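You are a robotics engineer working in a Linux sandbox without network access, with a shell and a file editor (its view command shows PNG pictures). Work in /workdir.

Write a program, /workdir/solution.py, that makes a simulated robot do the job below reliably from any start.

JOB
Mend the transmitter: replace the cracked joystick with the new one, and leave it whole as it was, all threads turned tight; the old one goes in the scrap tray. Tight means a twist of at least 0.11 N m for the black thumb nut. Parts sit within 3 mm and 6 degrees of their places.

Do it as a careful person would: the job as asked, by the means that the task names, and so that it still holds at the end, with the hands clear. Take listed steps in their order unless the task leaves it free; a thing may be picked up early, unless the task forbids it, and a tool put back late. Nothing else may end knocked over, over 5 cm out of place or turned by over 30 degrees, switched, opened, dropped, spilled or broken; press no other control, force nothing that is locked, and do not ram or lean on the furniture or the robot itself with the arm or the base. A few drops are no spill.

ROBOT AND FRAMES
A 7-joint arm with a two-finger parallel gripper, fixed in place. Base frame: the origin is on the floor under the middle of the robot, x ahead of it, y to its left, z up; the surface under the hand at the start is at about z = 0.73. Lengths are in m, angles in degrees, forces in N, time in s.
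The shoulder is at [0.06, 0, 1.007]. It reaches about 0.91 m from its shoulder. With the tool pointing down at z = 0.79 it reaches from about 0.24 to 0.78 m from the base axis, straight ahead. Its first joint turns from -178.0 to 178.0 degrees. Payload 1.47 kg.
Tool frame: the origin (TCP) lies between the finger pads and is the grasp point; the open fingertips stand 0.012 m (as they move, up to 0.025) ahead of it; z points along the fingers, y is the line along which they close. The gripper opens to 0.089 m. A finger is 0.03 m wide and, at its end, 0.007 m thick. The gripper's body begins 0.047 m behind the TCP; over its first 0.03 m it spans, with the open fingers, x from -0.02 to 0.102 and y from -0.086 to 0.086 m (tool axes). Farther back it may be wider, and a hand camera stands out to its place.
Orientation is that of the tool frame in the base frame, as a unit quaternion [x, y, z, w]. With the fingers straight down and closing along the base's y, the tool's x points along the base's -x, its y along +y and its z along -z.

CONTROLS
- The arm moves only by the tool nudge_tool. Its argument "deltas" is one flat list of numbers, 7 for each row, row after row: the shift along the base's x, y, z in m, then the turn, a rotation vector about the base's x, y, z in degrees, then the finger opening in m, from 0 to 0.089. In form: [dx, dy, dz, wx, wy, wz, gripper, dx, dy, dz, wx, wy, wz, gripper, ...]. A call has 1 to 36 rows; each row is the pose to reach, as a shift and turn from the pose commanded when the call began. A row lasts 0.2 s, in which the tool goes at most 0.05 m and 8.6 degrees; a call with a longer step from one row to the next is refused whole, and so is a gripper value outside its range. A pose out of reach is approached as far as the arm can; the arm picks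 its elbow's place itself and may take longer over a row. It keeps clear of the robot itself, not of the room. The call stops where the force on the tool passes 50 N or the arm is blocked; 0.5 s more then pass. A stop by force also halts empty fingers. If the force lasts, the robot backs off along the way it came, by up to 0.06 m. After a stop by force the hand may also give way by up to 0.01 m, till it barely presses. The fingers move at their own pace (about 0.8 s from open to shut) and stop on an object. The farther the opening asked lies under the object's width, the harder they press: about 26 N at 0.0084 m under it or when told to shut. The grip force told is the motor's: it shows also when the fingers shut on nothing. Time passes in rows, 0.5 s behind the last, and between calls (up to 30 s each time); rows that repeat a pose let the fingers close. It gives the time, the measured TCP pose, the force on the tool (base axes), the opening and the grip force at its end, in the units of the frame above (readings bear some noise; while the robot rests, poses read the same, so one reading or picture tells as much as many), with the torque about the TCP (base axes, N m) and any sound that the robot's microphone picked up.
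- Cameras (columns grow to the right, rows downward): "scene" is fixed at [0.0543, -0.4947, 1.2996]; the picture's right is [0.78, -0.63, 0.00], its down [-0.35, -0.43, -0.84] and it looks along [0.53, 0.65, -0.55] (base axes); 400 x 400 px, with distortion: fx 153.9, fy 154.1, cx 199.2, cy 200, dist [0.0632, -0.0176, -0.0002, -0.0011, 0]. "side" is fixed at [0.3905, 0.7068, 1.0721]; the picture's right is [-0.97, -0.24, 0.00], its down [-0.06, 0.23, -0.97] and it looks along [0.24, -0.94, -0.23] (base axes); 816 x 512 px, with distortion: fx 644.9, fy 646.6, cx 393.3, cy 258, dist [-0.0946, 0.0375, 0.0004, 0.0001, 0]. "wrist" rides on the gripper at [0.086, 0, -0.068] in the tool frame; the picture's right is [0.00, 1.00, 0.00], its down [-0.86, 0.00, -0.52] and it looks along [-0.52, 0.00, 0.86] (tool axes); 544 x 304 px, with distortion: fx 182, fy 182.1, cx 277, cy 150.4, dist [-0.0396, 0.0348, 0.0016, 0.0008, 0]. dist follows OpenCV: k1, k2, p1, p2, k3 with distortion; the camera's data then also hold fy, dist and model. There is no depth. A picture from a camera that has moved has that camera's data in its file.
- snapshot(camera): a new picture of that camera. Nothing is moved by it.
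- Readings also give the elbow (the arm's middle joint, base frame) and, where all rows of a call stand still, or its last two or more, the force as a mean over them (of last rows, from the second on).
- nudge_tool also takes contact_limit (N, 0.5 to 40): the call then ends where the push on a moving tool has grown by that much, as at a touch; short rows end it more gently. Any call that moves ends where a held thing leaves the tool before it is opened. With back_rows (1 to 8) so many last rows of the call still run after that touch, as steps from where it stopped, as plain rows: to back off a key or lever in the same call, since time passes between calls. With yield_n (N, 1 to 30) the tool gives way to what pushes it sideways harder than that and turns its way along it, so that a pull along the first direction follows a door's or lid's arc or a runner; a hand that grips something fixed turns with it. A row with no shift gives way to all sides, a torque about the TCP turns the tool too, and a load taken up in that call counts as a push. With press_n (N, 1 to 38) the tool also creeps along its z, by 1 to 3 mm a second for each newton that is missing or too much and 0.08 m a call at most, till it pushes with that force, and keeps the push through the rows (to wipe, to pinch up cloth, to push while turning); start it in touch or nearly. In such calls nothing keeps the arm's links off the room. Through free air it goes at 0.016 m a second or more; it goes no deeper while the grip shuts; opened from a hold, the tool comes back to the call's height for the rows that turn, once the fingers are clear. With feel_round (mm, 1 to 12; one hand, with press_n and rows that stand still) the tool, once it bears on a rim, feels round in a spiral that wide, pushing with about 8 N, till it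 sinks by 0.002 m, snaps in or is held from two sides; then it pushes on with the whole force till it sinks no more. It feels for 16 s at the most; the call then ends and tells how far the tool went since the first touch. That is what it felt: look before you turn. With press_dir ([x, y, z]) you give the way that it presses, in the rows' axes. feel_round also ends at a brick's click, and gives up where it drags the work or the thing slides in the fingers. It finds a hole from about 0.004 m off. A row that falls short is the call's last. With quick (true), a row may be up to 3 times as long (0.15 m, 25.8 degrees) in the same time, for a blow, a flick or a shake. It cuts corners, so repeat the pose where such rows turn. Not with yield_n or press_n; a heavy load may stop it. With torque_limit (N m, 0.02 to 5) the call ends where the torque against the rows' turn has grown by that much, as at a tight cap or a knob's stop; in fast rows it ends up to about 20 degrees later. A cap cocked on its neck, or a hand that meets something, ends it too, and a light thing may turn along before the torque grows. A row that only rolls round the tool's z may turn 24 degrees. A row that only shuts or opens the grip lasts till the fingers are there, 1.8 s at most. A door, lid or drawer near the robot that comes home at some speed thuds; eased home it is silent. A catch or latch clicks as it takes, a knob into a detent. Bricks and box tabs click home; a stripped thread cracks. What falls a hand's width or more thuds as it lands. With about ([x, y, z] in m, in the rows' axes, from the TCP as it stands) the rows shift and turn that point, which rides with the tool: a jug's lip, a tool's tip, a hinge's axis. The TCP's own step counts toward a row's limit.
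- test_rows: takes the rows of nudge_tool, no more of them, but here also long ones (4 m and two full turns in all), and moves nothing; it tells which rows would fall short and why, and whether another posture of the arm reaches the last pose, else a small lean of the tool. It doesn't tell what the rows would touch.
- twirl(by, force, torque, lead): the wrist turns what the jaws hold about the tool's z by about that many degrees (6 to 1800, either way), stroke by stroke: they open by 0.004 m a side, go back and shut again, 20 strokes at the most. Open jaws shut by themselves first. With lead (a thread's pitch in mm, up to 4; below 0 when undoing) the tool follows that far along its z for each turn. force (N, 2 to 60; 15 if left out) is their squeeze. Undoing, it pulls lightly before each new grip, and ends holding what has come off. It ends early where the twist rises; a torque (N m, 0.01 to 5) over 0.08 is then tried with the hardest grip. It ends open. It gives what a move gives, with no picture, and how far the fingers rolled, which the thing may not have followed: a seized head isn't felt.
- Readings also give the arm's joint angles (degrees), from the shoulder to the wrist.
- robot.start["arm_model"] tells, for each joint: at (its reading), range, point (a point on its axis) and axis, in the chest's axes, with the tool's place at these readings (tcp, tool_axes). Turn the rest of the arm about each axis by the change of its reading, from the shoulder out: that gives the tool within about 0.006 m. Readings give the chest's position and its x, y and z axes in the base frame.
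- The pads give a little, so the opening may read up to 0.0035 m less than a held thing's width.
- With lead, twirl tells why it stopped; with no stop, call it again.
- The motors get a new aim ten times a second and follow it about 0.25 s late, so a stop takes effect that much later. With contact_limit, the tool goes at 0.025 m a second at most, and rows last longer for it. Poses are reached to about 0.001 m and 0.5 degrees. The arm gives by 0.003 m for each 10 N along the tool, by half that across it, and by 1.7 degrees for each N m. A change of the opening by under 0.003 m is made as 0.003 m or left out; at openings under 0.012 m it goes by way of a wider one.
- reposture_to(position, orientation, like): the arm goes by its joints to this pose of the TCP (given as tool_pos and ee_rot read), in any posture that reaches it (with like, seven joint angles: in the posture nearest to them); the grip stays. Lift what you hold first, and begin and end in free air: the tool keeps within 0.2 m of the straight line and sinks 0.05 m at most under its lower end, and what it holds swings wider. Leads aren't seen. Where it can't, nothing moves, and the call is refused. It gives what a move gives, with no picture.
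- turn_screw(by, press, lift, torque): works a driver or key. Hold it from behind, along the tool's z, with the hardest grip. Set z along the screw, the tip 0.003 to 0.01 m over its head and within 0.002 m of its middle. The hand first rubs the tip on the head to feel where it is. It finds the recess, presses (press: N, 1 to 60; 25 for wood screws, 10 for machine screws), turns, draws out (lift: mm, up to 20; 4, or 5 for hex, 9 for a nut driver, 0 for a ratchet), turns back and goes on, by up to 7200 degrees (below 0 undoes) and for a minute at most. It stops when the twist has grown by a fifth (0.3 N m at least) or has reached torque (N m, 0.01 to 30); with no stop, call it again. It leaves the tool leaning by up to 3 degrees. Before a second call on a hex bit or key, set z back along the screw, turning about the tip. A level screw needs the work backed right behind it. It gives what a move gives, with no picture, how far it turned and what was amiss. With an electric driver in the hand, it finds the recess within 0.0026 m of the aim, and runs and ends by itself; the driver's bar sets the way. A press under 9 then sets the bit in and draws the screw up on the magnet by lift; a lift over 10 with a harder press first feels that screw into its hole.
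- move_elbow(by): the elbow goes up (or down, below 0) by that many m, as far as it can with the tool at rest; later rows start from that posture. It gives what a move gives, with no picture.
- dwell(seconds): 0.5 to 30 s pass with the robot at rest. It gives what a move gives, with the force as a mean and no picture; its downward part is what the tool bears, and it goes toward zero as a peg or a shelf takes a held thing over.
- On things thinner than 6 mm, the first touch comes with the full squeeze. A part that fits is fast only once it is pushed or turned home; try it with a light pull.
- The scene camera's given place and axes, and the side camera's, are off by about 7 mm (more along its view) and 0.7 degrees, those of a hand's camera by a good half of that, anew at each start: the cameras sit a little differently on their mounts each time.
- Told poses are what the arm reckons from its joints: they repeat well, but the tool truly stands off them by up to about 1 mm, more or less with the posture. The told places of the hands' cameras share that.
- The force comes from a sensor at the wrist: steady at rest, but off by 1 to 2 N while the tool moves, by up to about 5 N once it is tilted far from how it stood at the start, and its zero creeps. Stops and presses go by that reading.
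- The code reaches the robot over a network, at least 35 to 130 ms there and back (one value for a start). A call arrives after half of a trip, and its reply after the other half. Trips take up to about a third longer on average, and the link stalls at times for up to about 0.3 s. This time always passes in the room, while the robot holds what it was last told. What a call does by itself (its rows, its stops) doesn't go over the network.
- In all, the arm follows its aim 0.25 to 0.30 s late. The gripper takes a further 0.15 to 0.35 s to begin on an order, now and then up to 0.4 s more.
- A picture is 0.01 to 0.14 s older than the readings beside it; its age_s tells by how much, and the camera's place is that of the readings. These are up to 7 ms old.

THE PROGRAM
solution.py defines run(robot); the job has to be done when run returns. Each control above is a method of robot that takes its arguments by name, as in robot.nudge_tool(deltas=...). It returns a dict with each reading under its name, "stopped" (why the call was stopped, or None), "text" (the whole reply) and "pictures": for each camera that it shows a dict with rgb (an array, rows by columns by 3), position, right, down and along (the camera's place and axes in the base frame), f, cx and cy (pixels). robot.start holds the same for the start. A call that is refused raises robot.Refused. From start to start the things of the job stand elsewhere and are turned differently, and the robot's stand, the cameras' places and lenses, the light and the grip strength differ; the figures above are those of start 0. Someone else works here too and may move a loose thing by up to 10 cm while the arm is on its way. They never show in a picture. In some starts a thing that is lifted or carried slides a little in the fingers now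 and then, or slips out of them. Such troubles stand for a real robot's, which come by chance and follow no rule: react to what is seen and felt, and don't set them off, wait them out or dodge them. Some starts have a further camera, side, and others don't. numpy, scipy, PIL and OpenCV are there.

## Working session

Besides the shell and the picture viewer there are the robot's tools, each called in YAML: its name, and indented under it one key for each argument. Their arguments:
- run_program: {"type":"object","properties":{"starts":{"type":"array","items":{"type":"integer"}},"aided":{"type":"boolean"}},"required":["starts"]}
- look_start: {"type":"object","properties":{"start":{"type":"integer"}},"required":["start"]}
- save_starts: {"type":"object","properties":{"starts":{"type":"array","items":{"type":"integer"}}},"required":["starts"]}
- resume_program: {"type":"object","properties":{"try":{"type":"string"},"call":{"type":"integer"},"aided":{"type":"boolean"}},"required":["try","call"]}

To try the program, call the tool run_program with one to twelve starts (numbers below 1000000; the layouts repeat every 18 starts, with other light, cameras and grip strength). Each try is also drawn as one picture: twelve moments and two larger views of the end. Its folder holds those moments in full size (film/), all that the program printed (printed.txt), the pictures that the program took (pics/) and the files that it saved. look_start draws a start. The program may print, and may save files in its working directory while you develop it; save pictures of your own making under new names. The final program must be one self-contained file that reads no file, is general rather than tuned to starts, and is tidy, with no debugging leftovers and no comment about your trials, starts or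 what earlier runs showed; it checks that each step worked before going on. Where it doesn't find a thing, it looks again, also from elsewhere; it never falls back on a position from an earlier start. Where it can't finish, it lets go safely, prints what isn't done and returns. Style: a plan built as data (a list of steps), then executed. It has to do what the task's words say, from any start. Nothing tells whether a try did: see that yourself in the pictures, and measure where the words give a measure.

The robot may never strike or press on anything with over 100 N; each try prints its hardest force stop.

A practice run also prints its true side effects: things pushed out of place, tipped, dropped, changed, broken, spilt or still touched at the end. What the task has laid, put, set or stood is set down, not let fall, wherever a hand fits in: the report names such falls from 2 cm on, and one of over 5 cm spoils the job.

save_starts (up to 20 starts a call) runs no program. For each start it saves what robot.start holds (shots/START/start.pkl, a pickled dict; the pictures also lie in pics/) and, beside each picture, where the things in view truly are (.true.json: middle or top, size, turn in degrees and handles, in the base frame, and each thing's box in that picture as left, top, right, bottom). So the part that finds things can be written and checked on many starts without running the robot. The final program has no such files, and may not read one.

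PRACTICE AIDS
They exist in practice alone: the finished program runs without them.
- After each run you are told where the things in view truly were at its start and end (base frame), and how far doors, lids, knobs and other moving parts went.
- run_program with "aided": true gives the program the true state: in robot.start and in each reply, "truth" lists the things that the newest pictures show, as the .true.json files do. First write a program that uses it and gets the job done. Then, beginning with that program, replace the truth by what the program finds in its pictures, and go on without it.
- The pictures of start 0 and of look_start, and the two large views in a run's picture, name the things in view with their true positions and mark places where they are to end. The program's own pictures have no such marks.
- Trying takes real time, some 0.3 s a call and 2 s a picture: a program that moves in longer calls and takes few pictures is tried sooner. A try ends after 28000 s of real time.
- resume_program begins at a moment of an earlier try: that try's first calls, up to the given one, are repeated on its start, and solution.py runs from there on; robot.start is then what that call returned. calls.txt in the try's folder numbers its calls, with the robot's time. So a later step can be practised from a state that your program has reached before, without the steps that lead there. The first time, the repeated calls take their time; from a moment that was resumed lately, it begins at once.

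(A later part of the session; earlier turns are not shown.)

```bash
cd /workdir && cat src/b_arm.py && cat dev/hooks.py
```

```text
# ---------------------------------------------------------------- the table

class Block(namedtuple("Block", "pose half height")):
    """A box that stands on its pose."""

    def distance(self, points):
        """How far points lie beside the box, seen from above."""
        local = carried(inverse(self.pose), points)[..., :2]
        return np.linalg.norm(np.maximum(np.abs(local) - self.half, 0), axis=-1)

    def corners(self):
        return carried(self.pose, [(x * self.half[0], y * self.half[1], z)
                                   for x in (-1, 1) for y in (-1, 1) for z in (0, self.height)])

    def top(self):
        return grid_of(raised(self.pose, self.height), self.half, 0.004).reshape(-1, 3)


def table_colour(rgb, reference):
    """Where the colours are the table's, in light or in soft shade."""
    total = rgb.sum(-1, keepdims=True) + 1e-6
    alike = np.linalg.norm(rgb / total - reference / reference.sum(), axis=-1) < 0.045
    return alike & (np.abs(total[..., 0] / reference.sum() - 0.95) < 0.45)


class TableMap:
    """Where the table is bare, as seen from above."""

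    CELL = 0.005

    def __init__(self, views, z):
        self.points = grid_of(flat(0.4, 0, z), (0.7, 1.0), self.CELL)
        self.radius = np.linalg.norm(self.points[..., :2] - SHOULDER[:2], axis=-1)
        self.bare = np.zeros(self.radius.shape, bool)
        for view in views:
            rgb, seen = view.colours(self.points)
            self.colour = np.median(rgb[seen & (np.abs(self.radius - 0.52) < 0.15)], 0)
            self.bare |= seen & table_colour(cv2.blur(rgb, (2, 2)), self.colour)

    def mark(self, block, bare, margin=0.0):
        self.bare[block.distance(self.points) <= margin] = bare

    def _depth(self, mask):
        return cv2.distanceTransform(mask.astype(np.uint8), cv2.DIST_L2, 5) * self.CELL

    def room(self, points, blocks):
        """The free radius round points."""
        cells = np.round((points[..., :2] - self.points[0, 0, :2]) / self.CELL).astype(int)
        room = self._depth(self.bare)[np.clip(cells[..., 1], 0, self.bare.shape[0] - 1),
                                      np.clip(cells[..., 0], 0, self.bare.shape[1] - 1)]
        return np.min([room] + [block.distance(points) for block in blocks], 0)

    def strangers(self):
        """Points on top of the unknown things, each taken to rise steeply from its rim."""
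        rise = np.minimum(1.5 * self._depth(~self.bare), 0.3)
        return (self.points + rise[..., None] * (0, 0, 1))[~self.bare]


def hand_clearance(tool, gap, obstacles):
    """The least distance from the hand, and the space behind it, to the points in obstacles."""
    local = carried(inverse(tool), obstacles[np.linalg.norm(obstacles[:, :2] - tool[:2, 3], axis=1) < 0.2])
    local[:, 1] = np.abs(local[:, 1])
    boxes = (((-0.016, gap / 2, -1), (0.016, gap / 2 + 0.009, fingertip(gap))),
             ((-0.018, gap / 2, -1), (0.018, gap / 2 + 0.024, -0.008)),
             ((-0.04, 0, -1), (0.11, 0.086, -0.047)))
    return min(np.linalg.norm(local - np.clip(local, low, high), axis=1).min(initial=1.0) for low, high in boxes)


def lean_to_reach(position, yaw):
    """The least lean with which the tool gets to a position, or None."""
    for lean in range(0, 52, 2):
        wrist = carried(pointing_down(position, yaw, lean), (0, 0, -WRIST_TO_TCP))
        if np.linalg.norm(wrist - SHOULDER) <= WRIST_REACH:
            return lean
    return None


# ---------------------------------------------------------------- the arm

class Arm:
    """Moves the tool, and notices when a held thing is lost.

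    Rows count from the commanded pose, about which the measured pose scatters; aim follows the
    commanded pose, as the mean of what the readings since the last stop tell of it.
    """

    ROWS_A_CALL = 36
    WIDE_OPEN = 0.089

    def __init__(self, robot):
        self.robot = robot
        self.opening = self.WIDE_OPEN
        self.held_width = None
        self._read(robot.start)

    def _read(self, reply, aim=None):
        self.reply, self.gap = reply, reply["finger_gap"]
        self.pose = frame(reply["tool_pos"], Rotation.from_quat(reply["ee_rot"]).as_rotvec(degrees=True))
        if aim is None or reply["stopped"] or np.any(np.greater(mismatch(aim, self.pose), (0.0025, 1.5))):
            self.aim, self.readings = self.pose, 1
        else:
            self.readings = min(self.readings + 1, 5)
            error = inverse(aim) @ self.pose
            self.aim = aim @ frame(error[:3, 3] / self.readings, turn_of(error) / self.readings)
        if self.held_width and not self.grips(self.held_width):
            self.held_width = None
            raise Trouble("the part slipped out of the fingers")
        return reply

    def grips(self, width):
        return abs(self.gap - width) < 0.0045

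    def picture(self, mount):
        view = View(self.robot.snapshot(camera="wrist")["pictures"]["wrist"], self.gap, mount)
        self.pose = view.tool
        return view

    def _follow(self, poses, **options):
        rows = [[*(pose[:3, 3] - self.aim[:3, 3]), *turn_of(pose @ inverse(self.aim)), self.opening]
                for pose in poses]
        deltas = [float(x) for row in rows for x in row]
        return self._read(self.robot.nudge_tool(deltas=deltas, **options), poses[-1])

    def _path(self, goal, step):
        """Even steps to a goal; the tool rolls the way that keeps the last joint off its limits."""
        start = self.aim
        roll = azimuth(start[:3, 3]) - self.reply["joint angles"][6]
        first = roll + wrapped(yaw_of(start) - roll)
        last = azimuth(goal[:3, 3]) + wrapped(yaw_of(goal) - azimuth(goal[:3, 3]))
        upright = flat(yaw=-first) @ frame(turn=turn_of(start))
        swing = turn_of(inverse(upright) @ flat(yaw=-last) @ goal)
        shift = goal[:3, 3] - start[:3, 3]
        count = max(1, math.ceil(np.linalg.norm(shift) / step),
                    math.ceil((abs(last - first) + np.linalg.norm(swing)) / 8))
        return [flat(*start[:3, 3] + part * shift, first + part * (last - first)) @ upright @ frame(turn=part * swing)
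                for part in np.arange(1, count + 1) / count]

    def move(self, goal, step=0.035):
        """Moves through free air."""
        path = self._path(goal, step) + [goal]
        for start in range(0, len(path), 20):
            reply = self._follow(path[start:start + 20])
            if reply["stopped"]:
                raise Trouble("the arm stopped: " + reply["stopped"])
        if mismatch(self.pose, goal)[0] > 0.006:
            raise Trouble("the arm fell short of its goal")

    def feel_to(self, goal, step=0.004, force=4.0):
        """Moves slowly and stops at a touch; tells whether there was one."""
        path = self._path(goal, step)
        for start in range(0, len(path), self.ROWS_A_CALL):
            if self._follow(path[start:start + self.ROWS_A_CALL], contact_limit=force)["stopped"]:
                return True
        return False

    def jaws(self, opening):
        """Opens or shuts the jaws, with the tool at rest."""
        self.opening, self.held_width = opening, None
        self._follow([self.aim] * 3)

    def grip(self, width):
        self.jaws(0.0)
        if not self.grips(width):
            raise Trouble(f"the jaws shut to {self.gap:.4f} m, not on the part")
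        self.held_width = width

    def twirl(self, **options):
        self.held_width = None
        reply = self._read(self.robot.twirl(**options))
        self.opening = self.gap
        return reply

    def twist(self):
        """The torque on the tool about the vertical, as a mean of a few readings."""
        return float(np.mean([self.robot.dwell(seconds=0.5)["ft_torque"][2] for _ in range(3)]))

    def unfold_to(self, goal):
        """Goes to a pose high over the table, in the posture with the elbow upright."""
        self._read(self.robot.reposture_to(
            position=[float(x) for x in goal[:3, 3]],
            orientation=[float(x) for x in Rotation.from_matrix(goal[:3, :3]).as_quat()],
            like=[azimuth(goal[:3, 3]), 0, 0, 110, 0, 50, 0]))


# ======== dev hooks ========
import json as _json, pickle as _pickle, traceback as _tb, builtins as _b, time as _time
_LOG = open('log.txt', 'w')
_S = {'n': 0, 'pic': 0, 'truth': None, 'job': None}
def _log(*a):
    _LOG.write(' '.join(str(x) for x in a) + '\n'); _LOG.flush()
def print(*a):
    _b.print(f"[{_S['n']}]", *a); _log('PRINT', *a)
def _six(p): return '(%.1f %.1f %.1f | %.1f %.1f %.1f)' % (*(p[:3, 3] * 1e3), *turn_of(p))
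def _p(p): return None if p is None else '(%.1f %.1f %.1f y%.1f t%.1f)' % (*(p[:3, 3] * 1e3), yaw_of(p), tilt_of(p))
class _Spy:
    def __init__(s, r): s._r = r; s.start = r.start; s.Refused = r.Refused
    def __getattr__(s, name):
        f = getattr(s._r, name)
        def call(**kw):
            _S['n'] += 1
            rep = f(**kw)
            if name == 'snapshot':
                _S['pic'] += 1
                t = rep.get('truth') or []
                if isinstance(t, dict): t = t.get('things', [])
                _S['truth'] = t
                j = _S['job']
                _pickle.dump({'pic': rep['pictures']['wrist'], 'gap': j.arm.gap, 'mount': j.mount, 'truth': t, 'case': j.case, 'table': j.table}, open('p%03d.pkl' % _S['n'], 'wb'))
                _log(_S['n'], 'snap', ' '.join('%s%s y%d t%d' % (x['name'].replace('joystick', 'joy').replace('black thumb ', '').replace('orange face ', '').replace('grey transmitter', 'tx').replace(' ', '_'), [round(c * 1e3) for c in x['centre'][:2]] + [round(x['foot_top_z'][0] * 1e3)], x['yaw'], x.get('tilt', 0)) for x in t if 'centre' in x and 'foot_top_z' in x and x['name'] != 'joystick'))
            elif 'tool_pos' in rep:
                P = frame(rep['tool_pos'], Rotation.from_quat(rep['ee_rot']).as_rotvec(degrees=True))
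                _log(_S['n'], name[:5], {k: v for k, v in kw.items() if k not in ('deltas', 'position', 'orientation', 'like')} or '', 't%.0f' % rep['time_s'], _p(P), 'g', rep['finger_gap'], 'F', rep['contact_force'], 'Tz', rep['ft_torque'][2], 'j', [round(x) for x in rep['joint angles']], rep.get('fingers rolled', ''), ('STOP ' + rep['stopped'][:90]) if rep['stopped'] else '', ' '.join(l for l in rep['text'].split('\n') if 'sound' in l or 'heard' in l))
            return rep
        return call
def _wrap(name, after):
    f = getattr(Job, name)
    def g(self, *a, **k):
        r = f(self, *a, **k); _log('   ', name, after(self, r, *a)); return r
    setattr(Job, name, g)
_fit0 = fit
def fit(*a, **k):
    r = _fit0(*a, **k); _S['scores'] = _S.get('scores', []) + [round(float(r.score), 2)]; return r
def _sc():
    s = sorted(_S.get('scores', []), reverse=True); _S['scores'] = []; return s[:4], len(s)
_wrap('track', lambda j, r, *a: (bool(r), _p(j.case), _sc()))
_wrap('spot', lambda j, r, part, v: (part.name, r, _p(part.pose), _sc()))
_wrap('spot_tray', lambda j, r, v: (bool(r), _p(j.tray), _sc()))
_wrap('check_grip', lambda j, r, v: (j.held.name, _six(inverse(inverse(j.held.hand_on(np.eye(4)))) @ j.held.in_hand), _p(j.held.pose), _sc()))
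_wrap('lower', lambda j, r, g: '%.1f' % (r * 1e3))
_wrap('height_of_nut', lambda j, r, n: ('%.1f' % (r * 1e3), _sc()))
_wrap('best_grasp', lambda j, r, *a: r)
_wrap('free_place', lambda j, r, *a: _p(r))
_init0 = Job.__init__
def _init(self, robot):
    _init0(self, robot); _S['job'] = self
Job.__init__ = _init
def _step(title, f):
    def g(job, *a):
        _log('== STEP', title, 'call', _S['n'])
        _pickle.dump({k: v for k, v in job.__dict__.items() if k not in ('arm', 'overviews', 'map', 'parts', 'taken')} | {'parts': {n: {k: v for k, v in p.__dict__.items() if k != 'kind'} for n, p in job.parts.items()}, 'bare': None if job.map is None else np.packbits(job.map.bare)}, open('state%03d.pkl' % _S['n'], 'wb'))
        f(job, *a)
        if f is Job.calibrate or f is Job.feel_table: _log('    table %.4f' % job.table, 'mount', _six(job.mount), _p(job.case), _sc())
    return g
PLAN = [(t, _step(t, f), *a) for t, f, *a in PLAN]
_run0 = run
def run(robot):
    t0 = _time.process_time()
    try: _run0(_Spy(robot))
    except Exception:
        _log(_tb.format_exc()); _b.print(_tb.format_exc()[-900:])
    _log('cpu', _time.process_time() - t0)
```

```bash
cd /workdir && cat src/c_job.py
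```

```text
# ---------------------------------------------------------------- the parts

Kind = namedtuple("Kind", [
    "outline", "half", "height",    # its look and the box round it
    "width", "grip", "ledge",       # width in the jaws; TCP over its underside; top of what the fingers stay over
    "symmetry",                     # the least turn about z that leaves it the same
    "colour", "colour_z", "length", "breadth",      # its patch of colour, as seen from above
    "room", "hover",                # free table round it when put aside; lift that clears its seat
    "play"])                        # the shifts and turns in the jaws that a picture can tell apart

NUT_KIND = Kind(NUT, (0.009, 0.009), NUT_HEIGHT, 0.0172, 0.0275, 0.0, 30,
                is_dark, 0.008, (0.013, 0.036), (0.010, 0.028), 0.045, 0.017,
                (0.004, 0.0005, 1e-5, 0.01, 0.01, 0.01))
PLATE_KIND = Kind(PLATE, (0.0285, 0.088), 0.031, 0.0087, 0.0405, PLATE_THICKNESS, 180,
                  is_orange, 0.012, (0.14, 0.22), (0.04, 0.085), 0.05, 0.029,
                  (0.004, 0.0005, 0.004, 1, 8, 2))
NEW_KIND = Kind(joystick_outline(TEAL), (0.023, 0.023), 0.056, 0.046, 0.041, 0.0, 90,
                is_teal, 0.029, (0.025, 0.085), (0.02, 0.055), 0.07, 0.022,
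                (0.004, 0.0005, 0.004, 1, 8, 2))
OLD_KIND = NEW_KIND._replace(outline=joystick_outline(2 * LIGHT), colour=is_tan, colour_z=0.024,
                             length=(0.035, 0.095), breadth=(0.035, 0.075))


class Part:
    def __init__(self, name, kind, seat, parking, seated=True):
        self.name, self.kind = name, kind
        self.seat = seat            # its place, in the transmitter's frame
        self.parking = parking      # where it is best put aside, in the same frame
        self.seated = seated
        self.pose = None            # where it was last seen or held
        self.in_hand = None         # its pose in the tool's frame

    def block(self):
        return Block(self.pose, self.kind.half, self.kind.height)

    def hand_on(self, pose, lean=0.0):
        """The tool pose that grips the part when it stands at a pose."""
        kind = self.kind
        if not lean:
            return pose @ pointing_down((0, 0, kind.grip), 0)
        tips = kind.ledge + 0.003 + 0.015 * math.sin(math.radians(lean))
        return pose @ pointing_down((0, 0, tips), 0, lean) @ flat(z=-fingertip(kind.width))


# ---------------------------------------------------------------- the job

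class Job:
    TRAVEL = 0.135          # TCP over the table: whatever hangs in the jaws clears the sticks
    SEEN = 0.6              # the least score of a fit that is believed
    TIGHT = 0.11            # N m

    def __init__(self, robot):
        self.arm = Arm(robot)
        self.mount = np.eye(4)
        self.table = TABLE_GUESS
        self.case = self.tray = self.map = None
        self.overviews = []
        self.taken = None
        self.parts = {
            "left nut": Part("left nut", NUT_KIND, flat(0, STUD_Y, PLATE_THICKNESS), (-0.15, 0.06)),
            "right nut": Part("right nut", NUT_KIND, flat(0, -STUD_Y, PLATE_THICKNESS), (-0.15, -0.06)),
            "plate": Part("plate", PLATE_KIND, flat(), (-0.23, 0)),
            "old joystick": Part("old joystick", OLD_KIND, None, (-0.15, -0.16)),
            "new joystick": Part("new joystick", NEW_KIND, None, (-0.1, 0.19), seated=False)}

    # ------------------------------------------------------------ moving

    @property
    def held(self):
        return self.taken if self.arm.held_width else None

    def rise(self):
        if self.arm.pose[2, 3] < self.table + self.TRAVEL - 0.003:
            self.arm.move(at_height(self.arm.aim, self.table + self.TRAVEL), 0.02)

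    def travel(self, goal):
        """Goes up, across, and stops over a goal."""
        self.rise()
        self.arm.move(at_height(goal, max(goal[2, 3], self.table + self.TRAVEL)))

    def descend(self, goal):
        """Goes down where nothing should be in the way."""
        if self.arm.feel_to(goal) and self.arm.feel_to(goal):
            raise Trouble("the hand met something on its way down")

    def lower(self, goal):
        """Lowers the held part till it rests; tells how far over the goal that is."""
        for _ in range(3):
            touched = self.arm.feel_to(raised(goal, -0.004), 0.001, 3.0)
            left = self.arm.pose[2, 3] - goal[2, 3]
            if not touched or left < 0.0015:
                break
        return left

    def let_go(self):
        part = self.held
        part.pose = self.arm.pose @ part.in_hand
        self.arm.jaws(part.kind.width + 0.012)

    # ------------------------------------------------------------ looking

    def look(self):
        return self.arm.picture(self.mount)

    def overlook(self, angle):
        return pointing_down((*(SHOULDER + 0.56 * heading(angle))[:2], self.table + 0.32), angle, 20)

    def case_blocks(self):
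        """The transmitter as boxes: body with cradle and antenna, then what stands on it."""
        base = raised(self.case, -CASE_HEIGHT)
        return [Block(base @ flat(-0.022), (0.074, 0.104), CASE_HEIGHT),
                Block(base @ flat(0.06), (0.02, 0.006), CASE_HEIGHT),
                Block(self.case, (0.029, 0.088), 0.013),
                Block(self.case, (0.006, 0.085), 0.04)]

    def blocks(self, but=None):
        """Everything known that stands on the table."""
        blocks = self.case_blocks() + [part.block() for part in self.parts.values()
                                       if part.pose is not None and not part.seated and part is not but]
        return blocks + ([Block(self.tray, (0.055, 0.065), 0.024)] if self.tray is not None else [])

    def track(self, view):
        """Follows the transmitter, which has some play in its cradle."""
        if self.held:
            view.hide(Block(view.tool @ self.held.in_hand, self.held.kind.half, self.held.kind.height).corners())
        level = flat(*self.case[:2, 3], self.table + CASE_HEIGHT, yaw_of(self.case))
        found = fit([view], CASE_AND_PLATE if self.parts["plate"].seated else CASE, level,
                    (0.001, 0.001, 0.0004, 0.1, 0.1, 0.7))
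        if found.score > self.SEEN:
            self.case = flat(*found.pose[:3, 3], yaw_of(found.pose))
        return found.score > self.SEEN

    def surfaces(self):
        """The boxes on whose tops a loose part may lie, highest first; the table is the last."""
        tops = [Block(self.case @ flat(-0.022, 0, -0.01), (0.068, 0.093), 0.01)]
        plate = self.parts["plate"]
        if plate.seated:
            tops.insert(0, Block(self.case, plate.kind.half, PLATE_THICKNESS))
        if self.tray is not None:
            tops.append(Block(self.tray, (0.055, 0.065), 0.003))
        return tops + [Block(flat(z=self.table), (2.0, 2.0), 0.0)]

    def support(self, point):
        return next(top.pose[2, 3] + top.height for top in self.surfaces() if top.distance(point) == 0)

    def spot(self, part, view):
        """Seeks a loose part in a picture, and tells whether it is there."""
        kind = part.kind
        others = [other.pose for other in self.parts.values()
                  if other is not part and other.kind is kind and not other.seated]
        if kind is NEW_KIND:
            others.append(self.case @ flat(0, -self.parts["old joystick"].seat[1, 3]))
        turns = {30: (0,), 90: (0, 30, 60), 180: (0,)}[kind.symmetry]
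        slack = (0.004, 0.004, 0.0003, 0.1, 0.1, 0.01 if kind is NUT_KIND else 12)

        def best(guesses):
            fits = [fit([view], kind.outline, guess, slack) for guess in guesses]
            return best_of(found for found in fits if found.score > self.SEEN and all(
                np.linalg.norm(found.pose[:2, 3] - other[:2, 3]) > 1.5 * kind.half[0] for other in others))

        found = best([] if part.pose is None else
                     [flat(*part.pose[:2, 3], self.support(part.pose[:3, 3]), yaw_of(part.pose))])
        if found.score < 0.8:
            guesses = [at_height(patch, z) @ flat(yaw=turn)
                       for z in {top.pose[2, 3] + top.height for top in self.surfaces()}
                       for patch in blobs(view, kind.colour, z + kind.colour_z, kind.length, kind.breadth)
                       if self.support(patch[:3, 3]) == z for turn in turns]
            found = best_of([found, best(guesses)])
        if found.pose is not None:
            part.pose = flat(*found.pose[:3, 3], yaw_of(found.pose))
        return found.pose is not None

    def spot_tray(self, view):
        guesses = [at_height(patch, self.table) @ flat(yaw=turn) for turn in (0, 90)
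                   for patch in blobs(view, is_red, self.table + 0.015, (0.10, 0.19), (0.07, 0.16))]
        found = best_of(fit([view], TRAY, guess, (0.008, 0.008, 0.001, 0.1, 0.1, 6), (9, 6, 4, 3, 2))
                        for guess in guesses + ([] if self.tray is None else [self.tray]))
        if found.score > self.SEEN:
            self.tray = flat(*found.pose[:2, 3], self.table, yaw_of(found.pose))
        return found.score > self.SEEN

    def search(self, name, spot, last):
        """Looks for a thing from high over its last place, and then from elsewhere."""
        around = azimuth((self.case if last is None else last)[:3, 3])
        for turn in (0, 25, -25, 55, -55):
            self.travel(self.overlook(around + turn))
            if spot(self.look()):
                return
        raise Trouble(f"the {name} is nowhere to be seen")

    def locate(self, part):
        """Finds a loose part from where the hand is, or else from above."""
        if not self.spot(part, self.look()):
            self.search(part.name, lambda view: self.spot(part, view), part.pose)

    def check_grip(self, view):
        """Measures how the held part sits in the fingers."""
        part = self.held
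        slack = part.kind.play
        guess = view.tool @ part.in_hand
        found = fit([view], part.kind.outline, guess, slack)
        if found.score < 0.8:
            found = best_of([found] + [fit([view], part.kind.outline, guess @ frame((x, 0, 0), (0, turn, 0)), slack)
                                       for x in (-0.008, -0.004, 0.004, 0.008) for turn in (-10, 0, 10)])
        if found.score < 0.5:
            raise Trouble(f"the {part.name} is not seen in the fingers as it should be")
        part.pose, part.in_hand = found.pose, inverse(view.tool) @ found.pose

    # ------------------------------------------------------------ taking and setting down

    def obstacles(self, but):
        return np.vstack([self.map.strangers()] + [block.top() for block in self.blocks(but)])

    def best_grasp(self, part, pose):
        """How to take a part that stands at a pose: the turn of its frame, the lean, and the clearance."""
        kind, obstacles, options = part.kind, self.obstacles(part), []
        for turn in range(0, 360, kind.symmetry):
            turned = pose @ flat(yaw=turn)
            roll = abs(wrapped(yaw_of(turned) - azimuth(pose[:3, 3])))
            lean = lean_to_reach((*pose[:2, 3], self.table + self.TRAVEL), yaw_of(turned))
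            if roll < 150 and lean is not None:
                clearance = hand_clearance(part.hand_on(turned, lean), kind.width + 0.014, obstacles)
                options.append((min(clearance, 0.012) - 3e-5 * roll - 1e-4 * lean, turn, lean, clearance))
        if not options:
            raise Trouble(f"the {part.name} is out of reach")
        return max(options)[1:]

    def take_loose(self, part):
        """Takes a part from where it lies; it is looked at again at each stage of the way down."""
        kind = part.kind
        self.rise()
        self.arm.opening = kind.width + 0.014
        for _ in range(6):
            turn, lean, _ = self.best_grasp(part, part.pose)
            part.pose = part.pose @ flat(yaw=turn)
            self.travel(part.hand_on(part.pose, lean))
            for height in (kind.height - kind.grip + 0.035 + 0.0003 * lean, 0.0):
                before = part.pose
                self.locate(part)
                shift, angle = mismatch(before, part.pose)
                if shift > 0.008 or angle > 12 or self.arm.pose[2, 3] > self.table + 0.2:
                    break
                self.descend(raised(part.hand_on(part.pose, lean), height))
            else:
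                before = part.pose
                if self.spot(part, self.look()) and mismatch(before, part.pose)[0] < 0.004:
                    return self.close_on(part)
            self.rise()
        raise Trouble(f"the {part.name} could not be taken")

    def close_on(self, part):
        self.arm.grip(part.kind.width)
        self.taken, part.seated = part, False
        part.in_hand = inverse(self.arm.pose) @ part.pose
        if part.kind is NUT_KIND:
            part.in_hand = inverse(part.hand_on(np.eye(4))) if tilt_of(self.arm.pose) < 1.5 else part.in_hand
        part.in_hand[1, 3] = 0.0
        self.check_grip(self.look())

    def seat_pose(self, part, turn=0.0):
        return self.case @ part.seat @ flat(yaw=turn)

    def hover_over_seat(self, part, turn=0.0):
        """Brings the open hand down round a part that sits on the transmitter."""
        self.rise()
        self.arm.opening = part.kind.width + 0.012
        self.travel(part.hand_on(self.seat_pose(part, turn)))
        if not self.track(self.look()):
            raise Trouble("the transmitter is not seen where it was")
        part.pose = self.seat_pose(part, turn)
        goal = part.hand_on(part.pose)
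        self.arm.move(at_height(goal, self.table + 0.118))
        self.descend(goal)

    def take(self, part):
        if self.held is part:
            return
        if not part.seated:
            self.take_loose(part)
        elif part.kind is NUT_KIND:
            self.unscrew(part)
        else:
            self.hover_over_seat(part)
            self.close_on(part)
            if self.arm.feel_to(raised(self.arm.aim, part.kind.hover), 0.002, 12.0):
                self.arm.feel_to(part.hand_on(self.seat_pose(part)), 0.001)
                self.let_go()
                part.seated = True
                raise Trouble(f"the {part.name} sticks")

    def free_place(self, part):
        """A pose on the bare table where a part can be put and taken again."""
        kind = part.kind
        points = self.map.points[(self.map.radius > 0.32) & (self.map.radius < 0.62)]
        length = (kind.half[1] - kind.half[0]) * self.case[:3, 1]
        room = np.min([self.map.room(points + k * length, self.blocks(part)) for k in (-1, -0.5, 0, 0.5, 1)], 0)
        points = points[room > kind.room]
        wish = carried(self.case, (*part.parking, 0))
        for point in points[np.argsort(np.linalg.norm(points - wish, axis=1))][:400:4]:
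            pose = flat(*point[:2], self.table, yaw_of(self.case))
            if hand_clearance(part.hand_on(pose), kind.width + 0.014, self.obstacles(part)) > 0.008:
                return pose
        raise Trouble(f"there is no room for the {part.name}")

    def is_bare(self, view, block):
        rgb, seen = view.colours(grid_of(block.pose, np.add(block.half, 0.015), 0.003))
        if seen.sum() < 20:
            return True
        return table_colour(rgb[seen], np.median(rgb[seen], 0)).mean() > 0.95

    def set_down(self, pose):
        """Sets the held part down at a pose under the hand, and lets go."""
        part = self.held
        goal = pose @ inverse(part.in_hand)
        self.descend(raised(goal, 0.012))
        if self.lower(goal) > 0.008:
            raise Trouble(f"the {part.name} came to rest on something")
        self.let_go()

    def park(self):
        """Puts the held part on the table."""
        part = self.held
        for _ in range(4):
            pose = self.free_place(part)
            self.travel(pose @ inverse(part.in_hand))
            view = self.look()
            try:
                self.check_grip(view)
            except Trouble as trouble:
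                print(trouble)
            view.hide(Block(view.tool @ part.in_hand, np.add(part.kind.half, 0.004), part.kind.height).corners())
            place = Block(pose, part.kind.half, 0.0)
            if self.is_bare(view, place):
                break
            self.map.mark(place, False)
        self.set_down(pose)
        self.rise()
        self.locate(part)

    # ------------------------------------------------------------ fitting

    def seating_goal(self, part, turn, first):
        """Looks, and gives the tool pose that puts the held part in its seat."""
        view = self.look()
        self.check_grip(view)
        self.track(view)
        seat = self.seat_pose(part, turn)
        goal = seat @ inverse(part.in_hand)
        shift, angle = mismatch(goal, part.hand_on(seat))
        if shift > 0.007 or angle > 6 or part.kind is NUT_KIND and mismatch(first, part.in_hand)[0] > 0.0009:
            raise Trouble(f"the {part.name} slid in the fingers")
        return goal

    def insert(self, part, turn=0.0, rest=0.0):
        """Lowers the held part into its seat, where it should come to rest that much over it."""
        first, hover = part.in_hand, part.kind.hover
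        self.travel(self.seat_pose(part, turn) @ inverse(first))
        self.descend(raised(self.seating_goal(part, turn, first), hover))
        for _ in range(4):
            goal = self.seating_goal(part, turn, first)
            self.arm.move(raised(goal, hover - 0.002))
            if abs(self.lower(raised(goal, rest))) < 0.0028:
                return
            self.arm.move(raised(goal, hover), 0.005)
        raise Trouble(f"the {part.name} does not go into its seat")

    def turn_for(self, nut, way):
        """The hand's turn at a stud that leaves the wrist room for strokes this way round."""
        return wrapped(azimuth(self.seat_pose(nut)[:3, 3]) - 25 * way - yaw_of(self.case))

    def recentre(self, nut, turn):
        """Puts the open jaws back on the stud's axis."""
        goal = nut.hand_on(self.seat_pose(nut, turn))
        self.arm.move(at_height(goal, np.clip(self.arm.pose[2, 3], goal[2, 3], goal[2, 3] + 0.005)))

    def unscrew(self, nut):
        turn = self.turn_for(nut, 1)
        self.hover_over_seat(nut, turn)
        for force in (30, 30, 30, 60, 60):
            self.arm.twirl(by=-900, force=force, lead=-THREAD_PITCH)
            if self.arm.grips(nut.kind.width):
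                self.arm.grip(nut.kind.width)
                self.taken, nut.seated = nut, False
                nut.in_hand = inverse(nut.hand_on(np.eye(4)))
                if not self.arm.feel_to(raised(self.arm.aim, 0.012), 0.001, 6.0):
                    return
                self.let_go()
                nut.seated = True
            self.recentre(nut, turn)
        raise Trouble(f"the {nut.name} does not come off")

    def height_of_nut(self, nut):
        """How far a nut on its stud stands over its seat, as seen from the hand."""
        view = self.look()
        self.track(view)
        rim = circle((0, 0, 0.0127), 0.00833, -LIGHT, FAR, 0.001)
        found = best_of(fit([view], rim, raised(self.seat_pose(nut), z), (0.0002, 0.0002, 0.003, 0.01, 0.01, 0.01))
                        for z in (0.0, 0.003, 0.006))
        if found.score < 0.5:
            raise Trouble(f"the {nut.name} is not seen on its stud")
        return found.pose[2, 3] - self.seat_pose(nut)[2, 3]

    # ------------------------------------------------------------ the steps

    def find_transmitter(self):
        self.arm.jaws(Arm.WIDE_OPEN)
        first = azimuth(self.arm.pose[:3, 3])
        self.arm.unfold_to(self.overlook(first))
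        for turn in (0, 35, -35, 70, -70):
            self.arm.move(self.overlook(first + turn))
            found = self.spot_transmitter(self.look())
            if found.score > 0.75:
                self.case = found.pose
                return
        raise Trouble("the transmitter is nowhere to be seen")

    def spot_transmitter(self, view):
        top = self.table + CASE_HEIGHT
        found = best_of(
            fit([view], CASE_AND_PLATE, at_height(patch, top) @ flat(yaw=turn), (0.005, 0.005, 0.004, 0.3, 0.3, 3))
            for patch in blobs(view, is_orange, top + PLATE_THICKNESS, PLATE_KIND.length, PLATE_KIND.breadth)
            for turn in (0, 180))
        return found._replace(pose=flat(*found.pose[:2, 3], top, yaw_of(found.pose))) if found.score else found

    def survey(self):
        self.overviews = []
        for turn in (-24, 0, 24):
            self.arm.move(self.overlook(azimuth(self.case[:3, 3]) + turn))
            self.overviews.append(self.look())
        self.map = TableMap(self.overviews, self.table)

    def feel_table(self):
        goal = self.free_place(self.parts["left nut"]) @ pointing_down((0, 0, 0), 0)
        self.arm.opening = 0.02
        self.travel(goal)
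        self.arm.move(raised(goal, 0.09))
        for step in (0.002, 0.0005):
            if not self.arm.feel_to(goal, step, 3.0):
                raise Trouble("the table was not felt")
            level = self.arm.pose[2, 3] - fingertip(self.arm.gap)
            self.arm.move(raised(self.arm.aim, 0.003))
        if abs(level - TABLE_GUESS) > 0.015:
            raise Trouble("what was felt is not the table")
        self.table = level
        self.case = at_height(self.case, level + CASE_HEIGHT)

    def calibrate(self):
        self.rise()
        self.arm.opening = Arm.WIDE_OPEN
        views = []
        for x, y, yaw in ((-0.04, 0.08, 0), (-0.02, -0.02, 90), (0, 0, 135),
                          (-0.04, -0.08, 0), (-0.02, 0.02, -90), (0, 0, -135)):
            self.travel(self.case @ pointing_down((x, y, self.TRAVEL - CASE_HEIGHT), yaw))
            views.append(self.look())
        found = fit(views, CASE_AND_PLATE, self.case, (0.01, 0.01, 1e-5, 0.05, 0.05, 3),
                    (14, 12, 9, 6, 4, 3, 2, 2), (0.005,) * 3 + (0.3,) * 3)
        if found.score < 0.8:
            raise Trouble("the pictures of the transmitter do not agree")
        self.case, self.mount = flat(*found.pose[:3, 3], yaw_of(found.pose)), found.mount
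        for view in views + self.overviews:
            view.mount = self.mount
        self.pick_cracked(views)

    def pick_cracked(self, views):
        """The cracked joystick is the one whose ring lacks the colour of a sound one."""
        def soundness(side):
            ring = carried(self.case, circle((0, side * POCKET_Y, 0.0128), 0.016, TEAL).points)[None]
            return np.mean([is_teal(view.colours(ring)[0]).mean() for view in views])

        side = min((LEFT, RIGHT), key=soundness)
        for name in ("old joystick", "new joystick"):
            self.parts[name].seat = flat(0, side * POCKET_Y, -POCKET_DEPTH, 90 * side)

    def find_spares(self):
        new = self.parts["new joystick"]
        if not any(self.spot(new, view) for view in reversed(self.overviews)):
            self.search(new.name, lambda view: self.spot(new, view), None)
        if not any(self.spot_tray(view) for view in self.overviews):
            self.search("tray", self.spot_tray, None)
        self.map = TableMap(self.overviews, self.table)
        for block in self.blocks():
            self.map.mark(block, True, 0.025)

    def put_aside(self, name):
        part = self.parts[name]
        if not part.seated:
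            self.locate(part)
            if self.case_blocks()[0].distance(part.pose[:3, 3]) > 0.02:
                return
        self.take(part)
        self.park()

    def scrap(self, name):
        part = self.parts[name]
        self.take(part)
        for _ in range(4):
            pose, lean = self.place_in_tray()
            self.travel(part.hand_on(pose) @ frame(turn=(0, lean, 0)))
            view, before = self.look(), self.tray
            self.check_grip(view)
            view.hide(part.block().corners())
            if not self.spot_tray(view):
                self.search("tray", self.spot_tray, self.tray)
            elif mismatch(before, self.tray)[0] < 0.01:
                break
        else:
            raise Trouble("the tray is not where it was seen")
        pose, lean = self.place_in_tray()
        tipped = raised(pose, 0.023 * math.sin(math.radians(lean))) @ frame(turn=(0, -lean, 0))
        self.set_down(tipped)
        self.rise()
        self.locate(part)
        if Block(self.tray, (0.035, 0.045), 0).distance(part.pose[:3, 3]) > 0:
            raise Trouble(f"the {name} is not in the tray")

    def place_in_tray(self):
        """A pose on the tray's floor, square with its walls, and the lean that it takes to reach it."""
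        outward = azimuth(self.tray[:3, 3])
        pose = flat(*self.tray[:2, 3], self.table + 0.003, outward + wrapped(yaw_of(self.tray) - outward, 90))
        pose = pose @ flat(-np.clip(np.linalg.norm(pose[:2, 3] - SHOULDER[:2]) - 0.66, 0, 0.02))
        lean = lean_to_reach((*pose[:2, 3], self.table + self.TRAVEL), yaw_of(pose))
        if lean is None:
            raise Trouble("the tray is out of reach")
        return pose, lean

    def fit_part(self, name):
        part = self.parts[name]
        self.travel(part.hand_on(self.seat_pose(part)))
        self.track(self.look())
        self.take(part)
        if tilt_of(self.arm.pose) > 1.5:
            self.park()
            self.take(part)
        self.insert(part)
        self.let_go()
        self.rise()
        view = self.look()
        self.track(view)
        found = fit([view], part.kind.outline, self.seat_pose(part), (0.002, 0.002, 0.002, 2, 2, 3))
        shift, angle = mismatch(found.pose, self.seat_pose(part))
        if found.score < self.SEEN or shift > 0.002 or angle > 3:
            raise Trouble(f"the {name} does not sit in its place")
        part.seated = True

    def screw_on(self, name):
        nut = self.parts[name]
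        turn = self.turn_for(nut, -1)
        if nut.seated:
            self.hover_over_seat(nut, turn)
        else:
            self.take(nut)
            self.insert(nut, turn, rest=0.005)
            nut.seated = True
        for _ in range(5):
            reply = self.arm.twirl(by=900, force=15, lead=THREAD_PITCH, torque=0.15)
            self.recentre(nut, turn)
            if "twist" in (reply["stopped"] or ""):
                break
        self.rise()
        if self.height_of_nut(nut) > 0.002:
            raise Trouble(f"the {name} has not run down")

    def tighten(self, name):
        nut = self.parts[name]
        self.hover_over_seat(nut, self.turn_for(nut, -1))
        self.arm.twirl(by=150, force=30, torque=0.19)
        self.recentre(nut, self.turn_for(nut, -1))
        zero = self.arm.twist()
        self.arm.jaws(0.0)
        twist = 0.0
        for _ in range(12):
            self.arm.move(self.arm.aim @ flat(yaw=3))
            twist = max(twist, self.arm.twist() - zero)
            if twist > 1.3 * self.TIGHT:
                break
        self.arm.jaws(nut.kind.width + 0.012)
        self.rise()
        print(f"the {name} holds against {twist:.2f} N m")
        if twist < 1.1 * self.TIGHT:
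            raise Trouble(f"the {name} is not tight")

    def withdraw(self):
        self.rise()
        self.arm.opening = Arm.WIDE_OPEN
        self.arm.move(self.overlook(azimuth(self.case[:3, 3])))

    def recover(self):
        """Leaves the hand empty and high, with whatever it held set down on the table."""
        if self.held:
            self.park()
        self.arm.jaws(min(max(self.arm.opening, self.arm.gap + 0.008), Arm.WIDE_OPEN))
        self.rise()


PLAN = [
    ("find the transmitter", Job.find_transmitter),
    ("map the table", Job.survey),
    ("feel the table's height", Job.feel_table),
    ("calibrate the camera and tell the cracked joystick", Job.calibrate),
    ("find the new joystick and the tray", Job.find_spares),
    ("take the left nut off", Job.put_aside, "left nut"),
    ("take the right nut off", Job.put_aside, "right nut"),
    ("take the face plate off", Job.put_aside, "plate"),
    ("put the cracked joystick in the tray", Job.scrap, "old joystick"),
    ("fit the new joystick", Job.fit_part, "new joystick"),
    ("put the face plate back", Job.fit_part, "plate"),
    ("screw the left nut on", Job.screw_on, "left nut"),
    ("screw the right nut on", Job.screw_on, "right nut"),
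    ("tighten the left nut", Job.tighten, "left nut"),
    ("tighten the right nut", Job.tighten, "right nut"),
    ("take the hand away", Job.withdraw),
]
ATTEMPTS = 5


def attempt(robot, action, *arguments):
    """Runs an action, and tells whether it went through."""
    try:
        action(*arguments)
    except (Trouble, robot.Refused) as trouble:
        print("trouble:", trouble)
        return False
    return True


def run(robot):
    job = Job(robot)
    for index, (title, action, *arguments) in enumerate(PLAN):
        for _ in range(ATTEMPTS):
            if attempt(robot, action, job, *arguments):
                break
            any(attempt(robot, job.recover) for _ in range(3))
        else:
            print("not done:", "; ".join(step[0] for step in PLAN[index:]))
            return
    print("done: the transmitter is mended")
```

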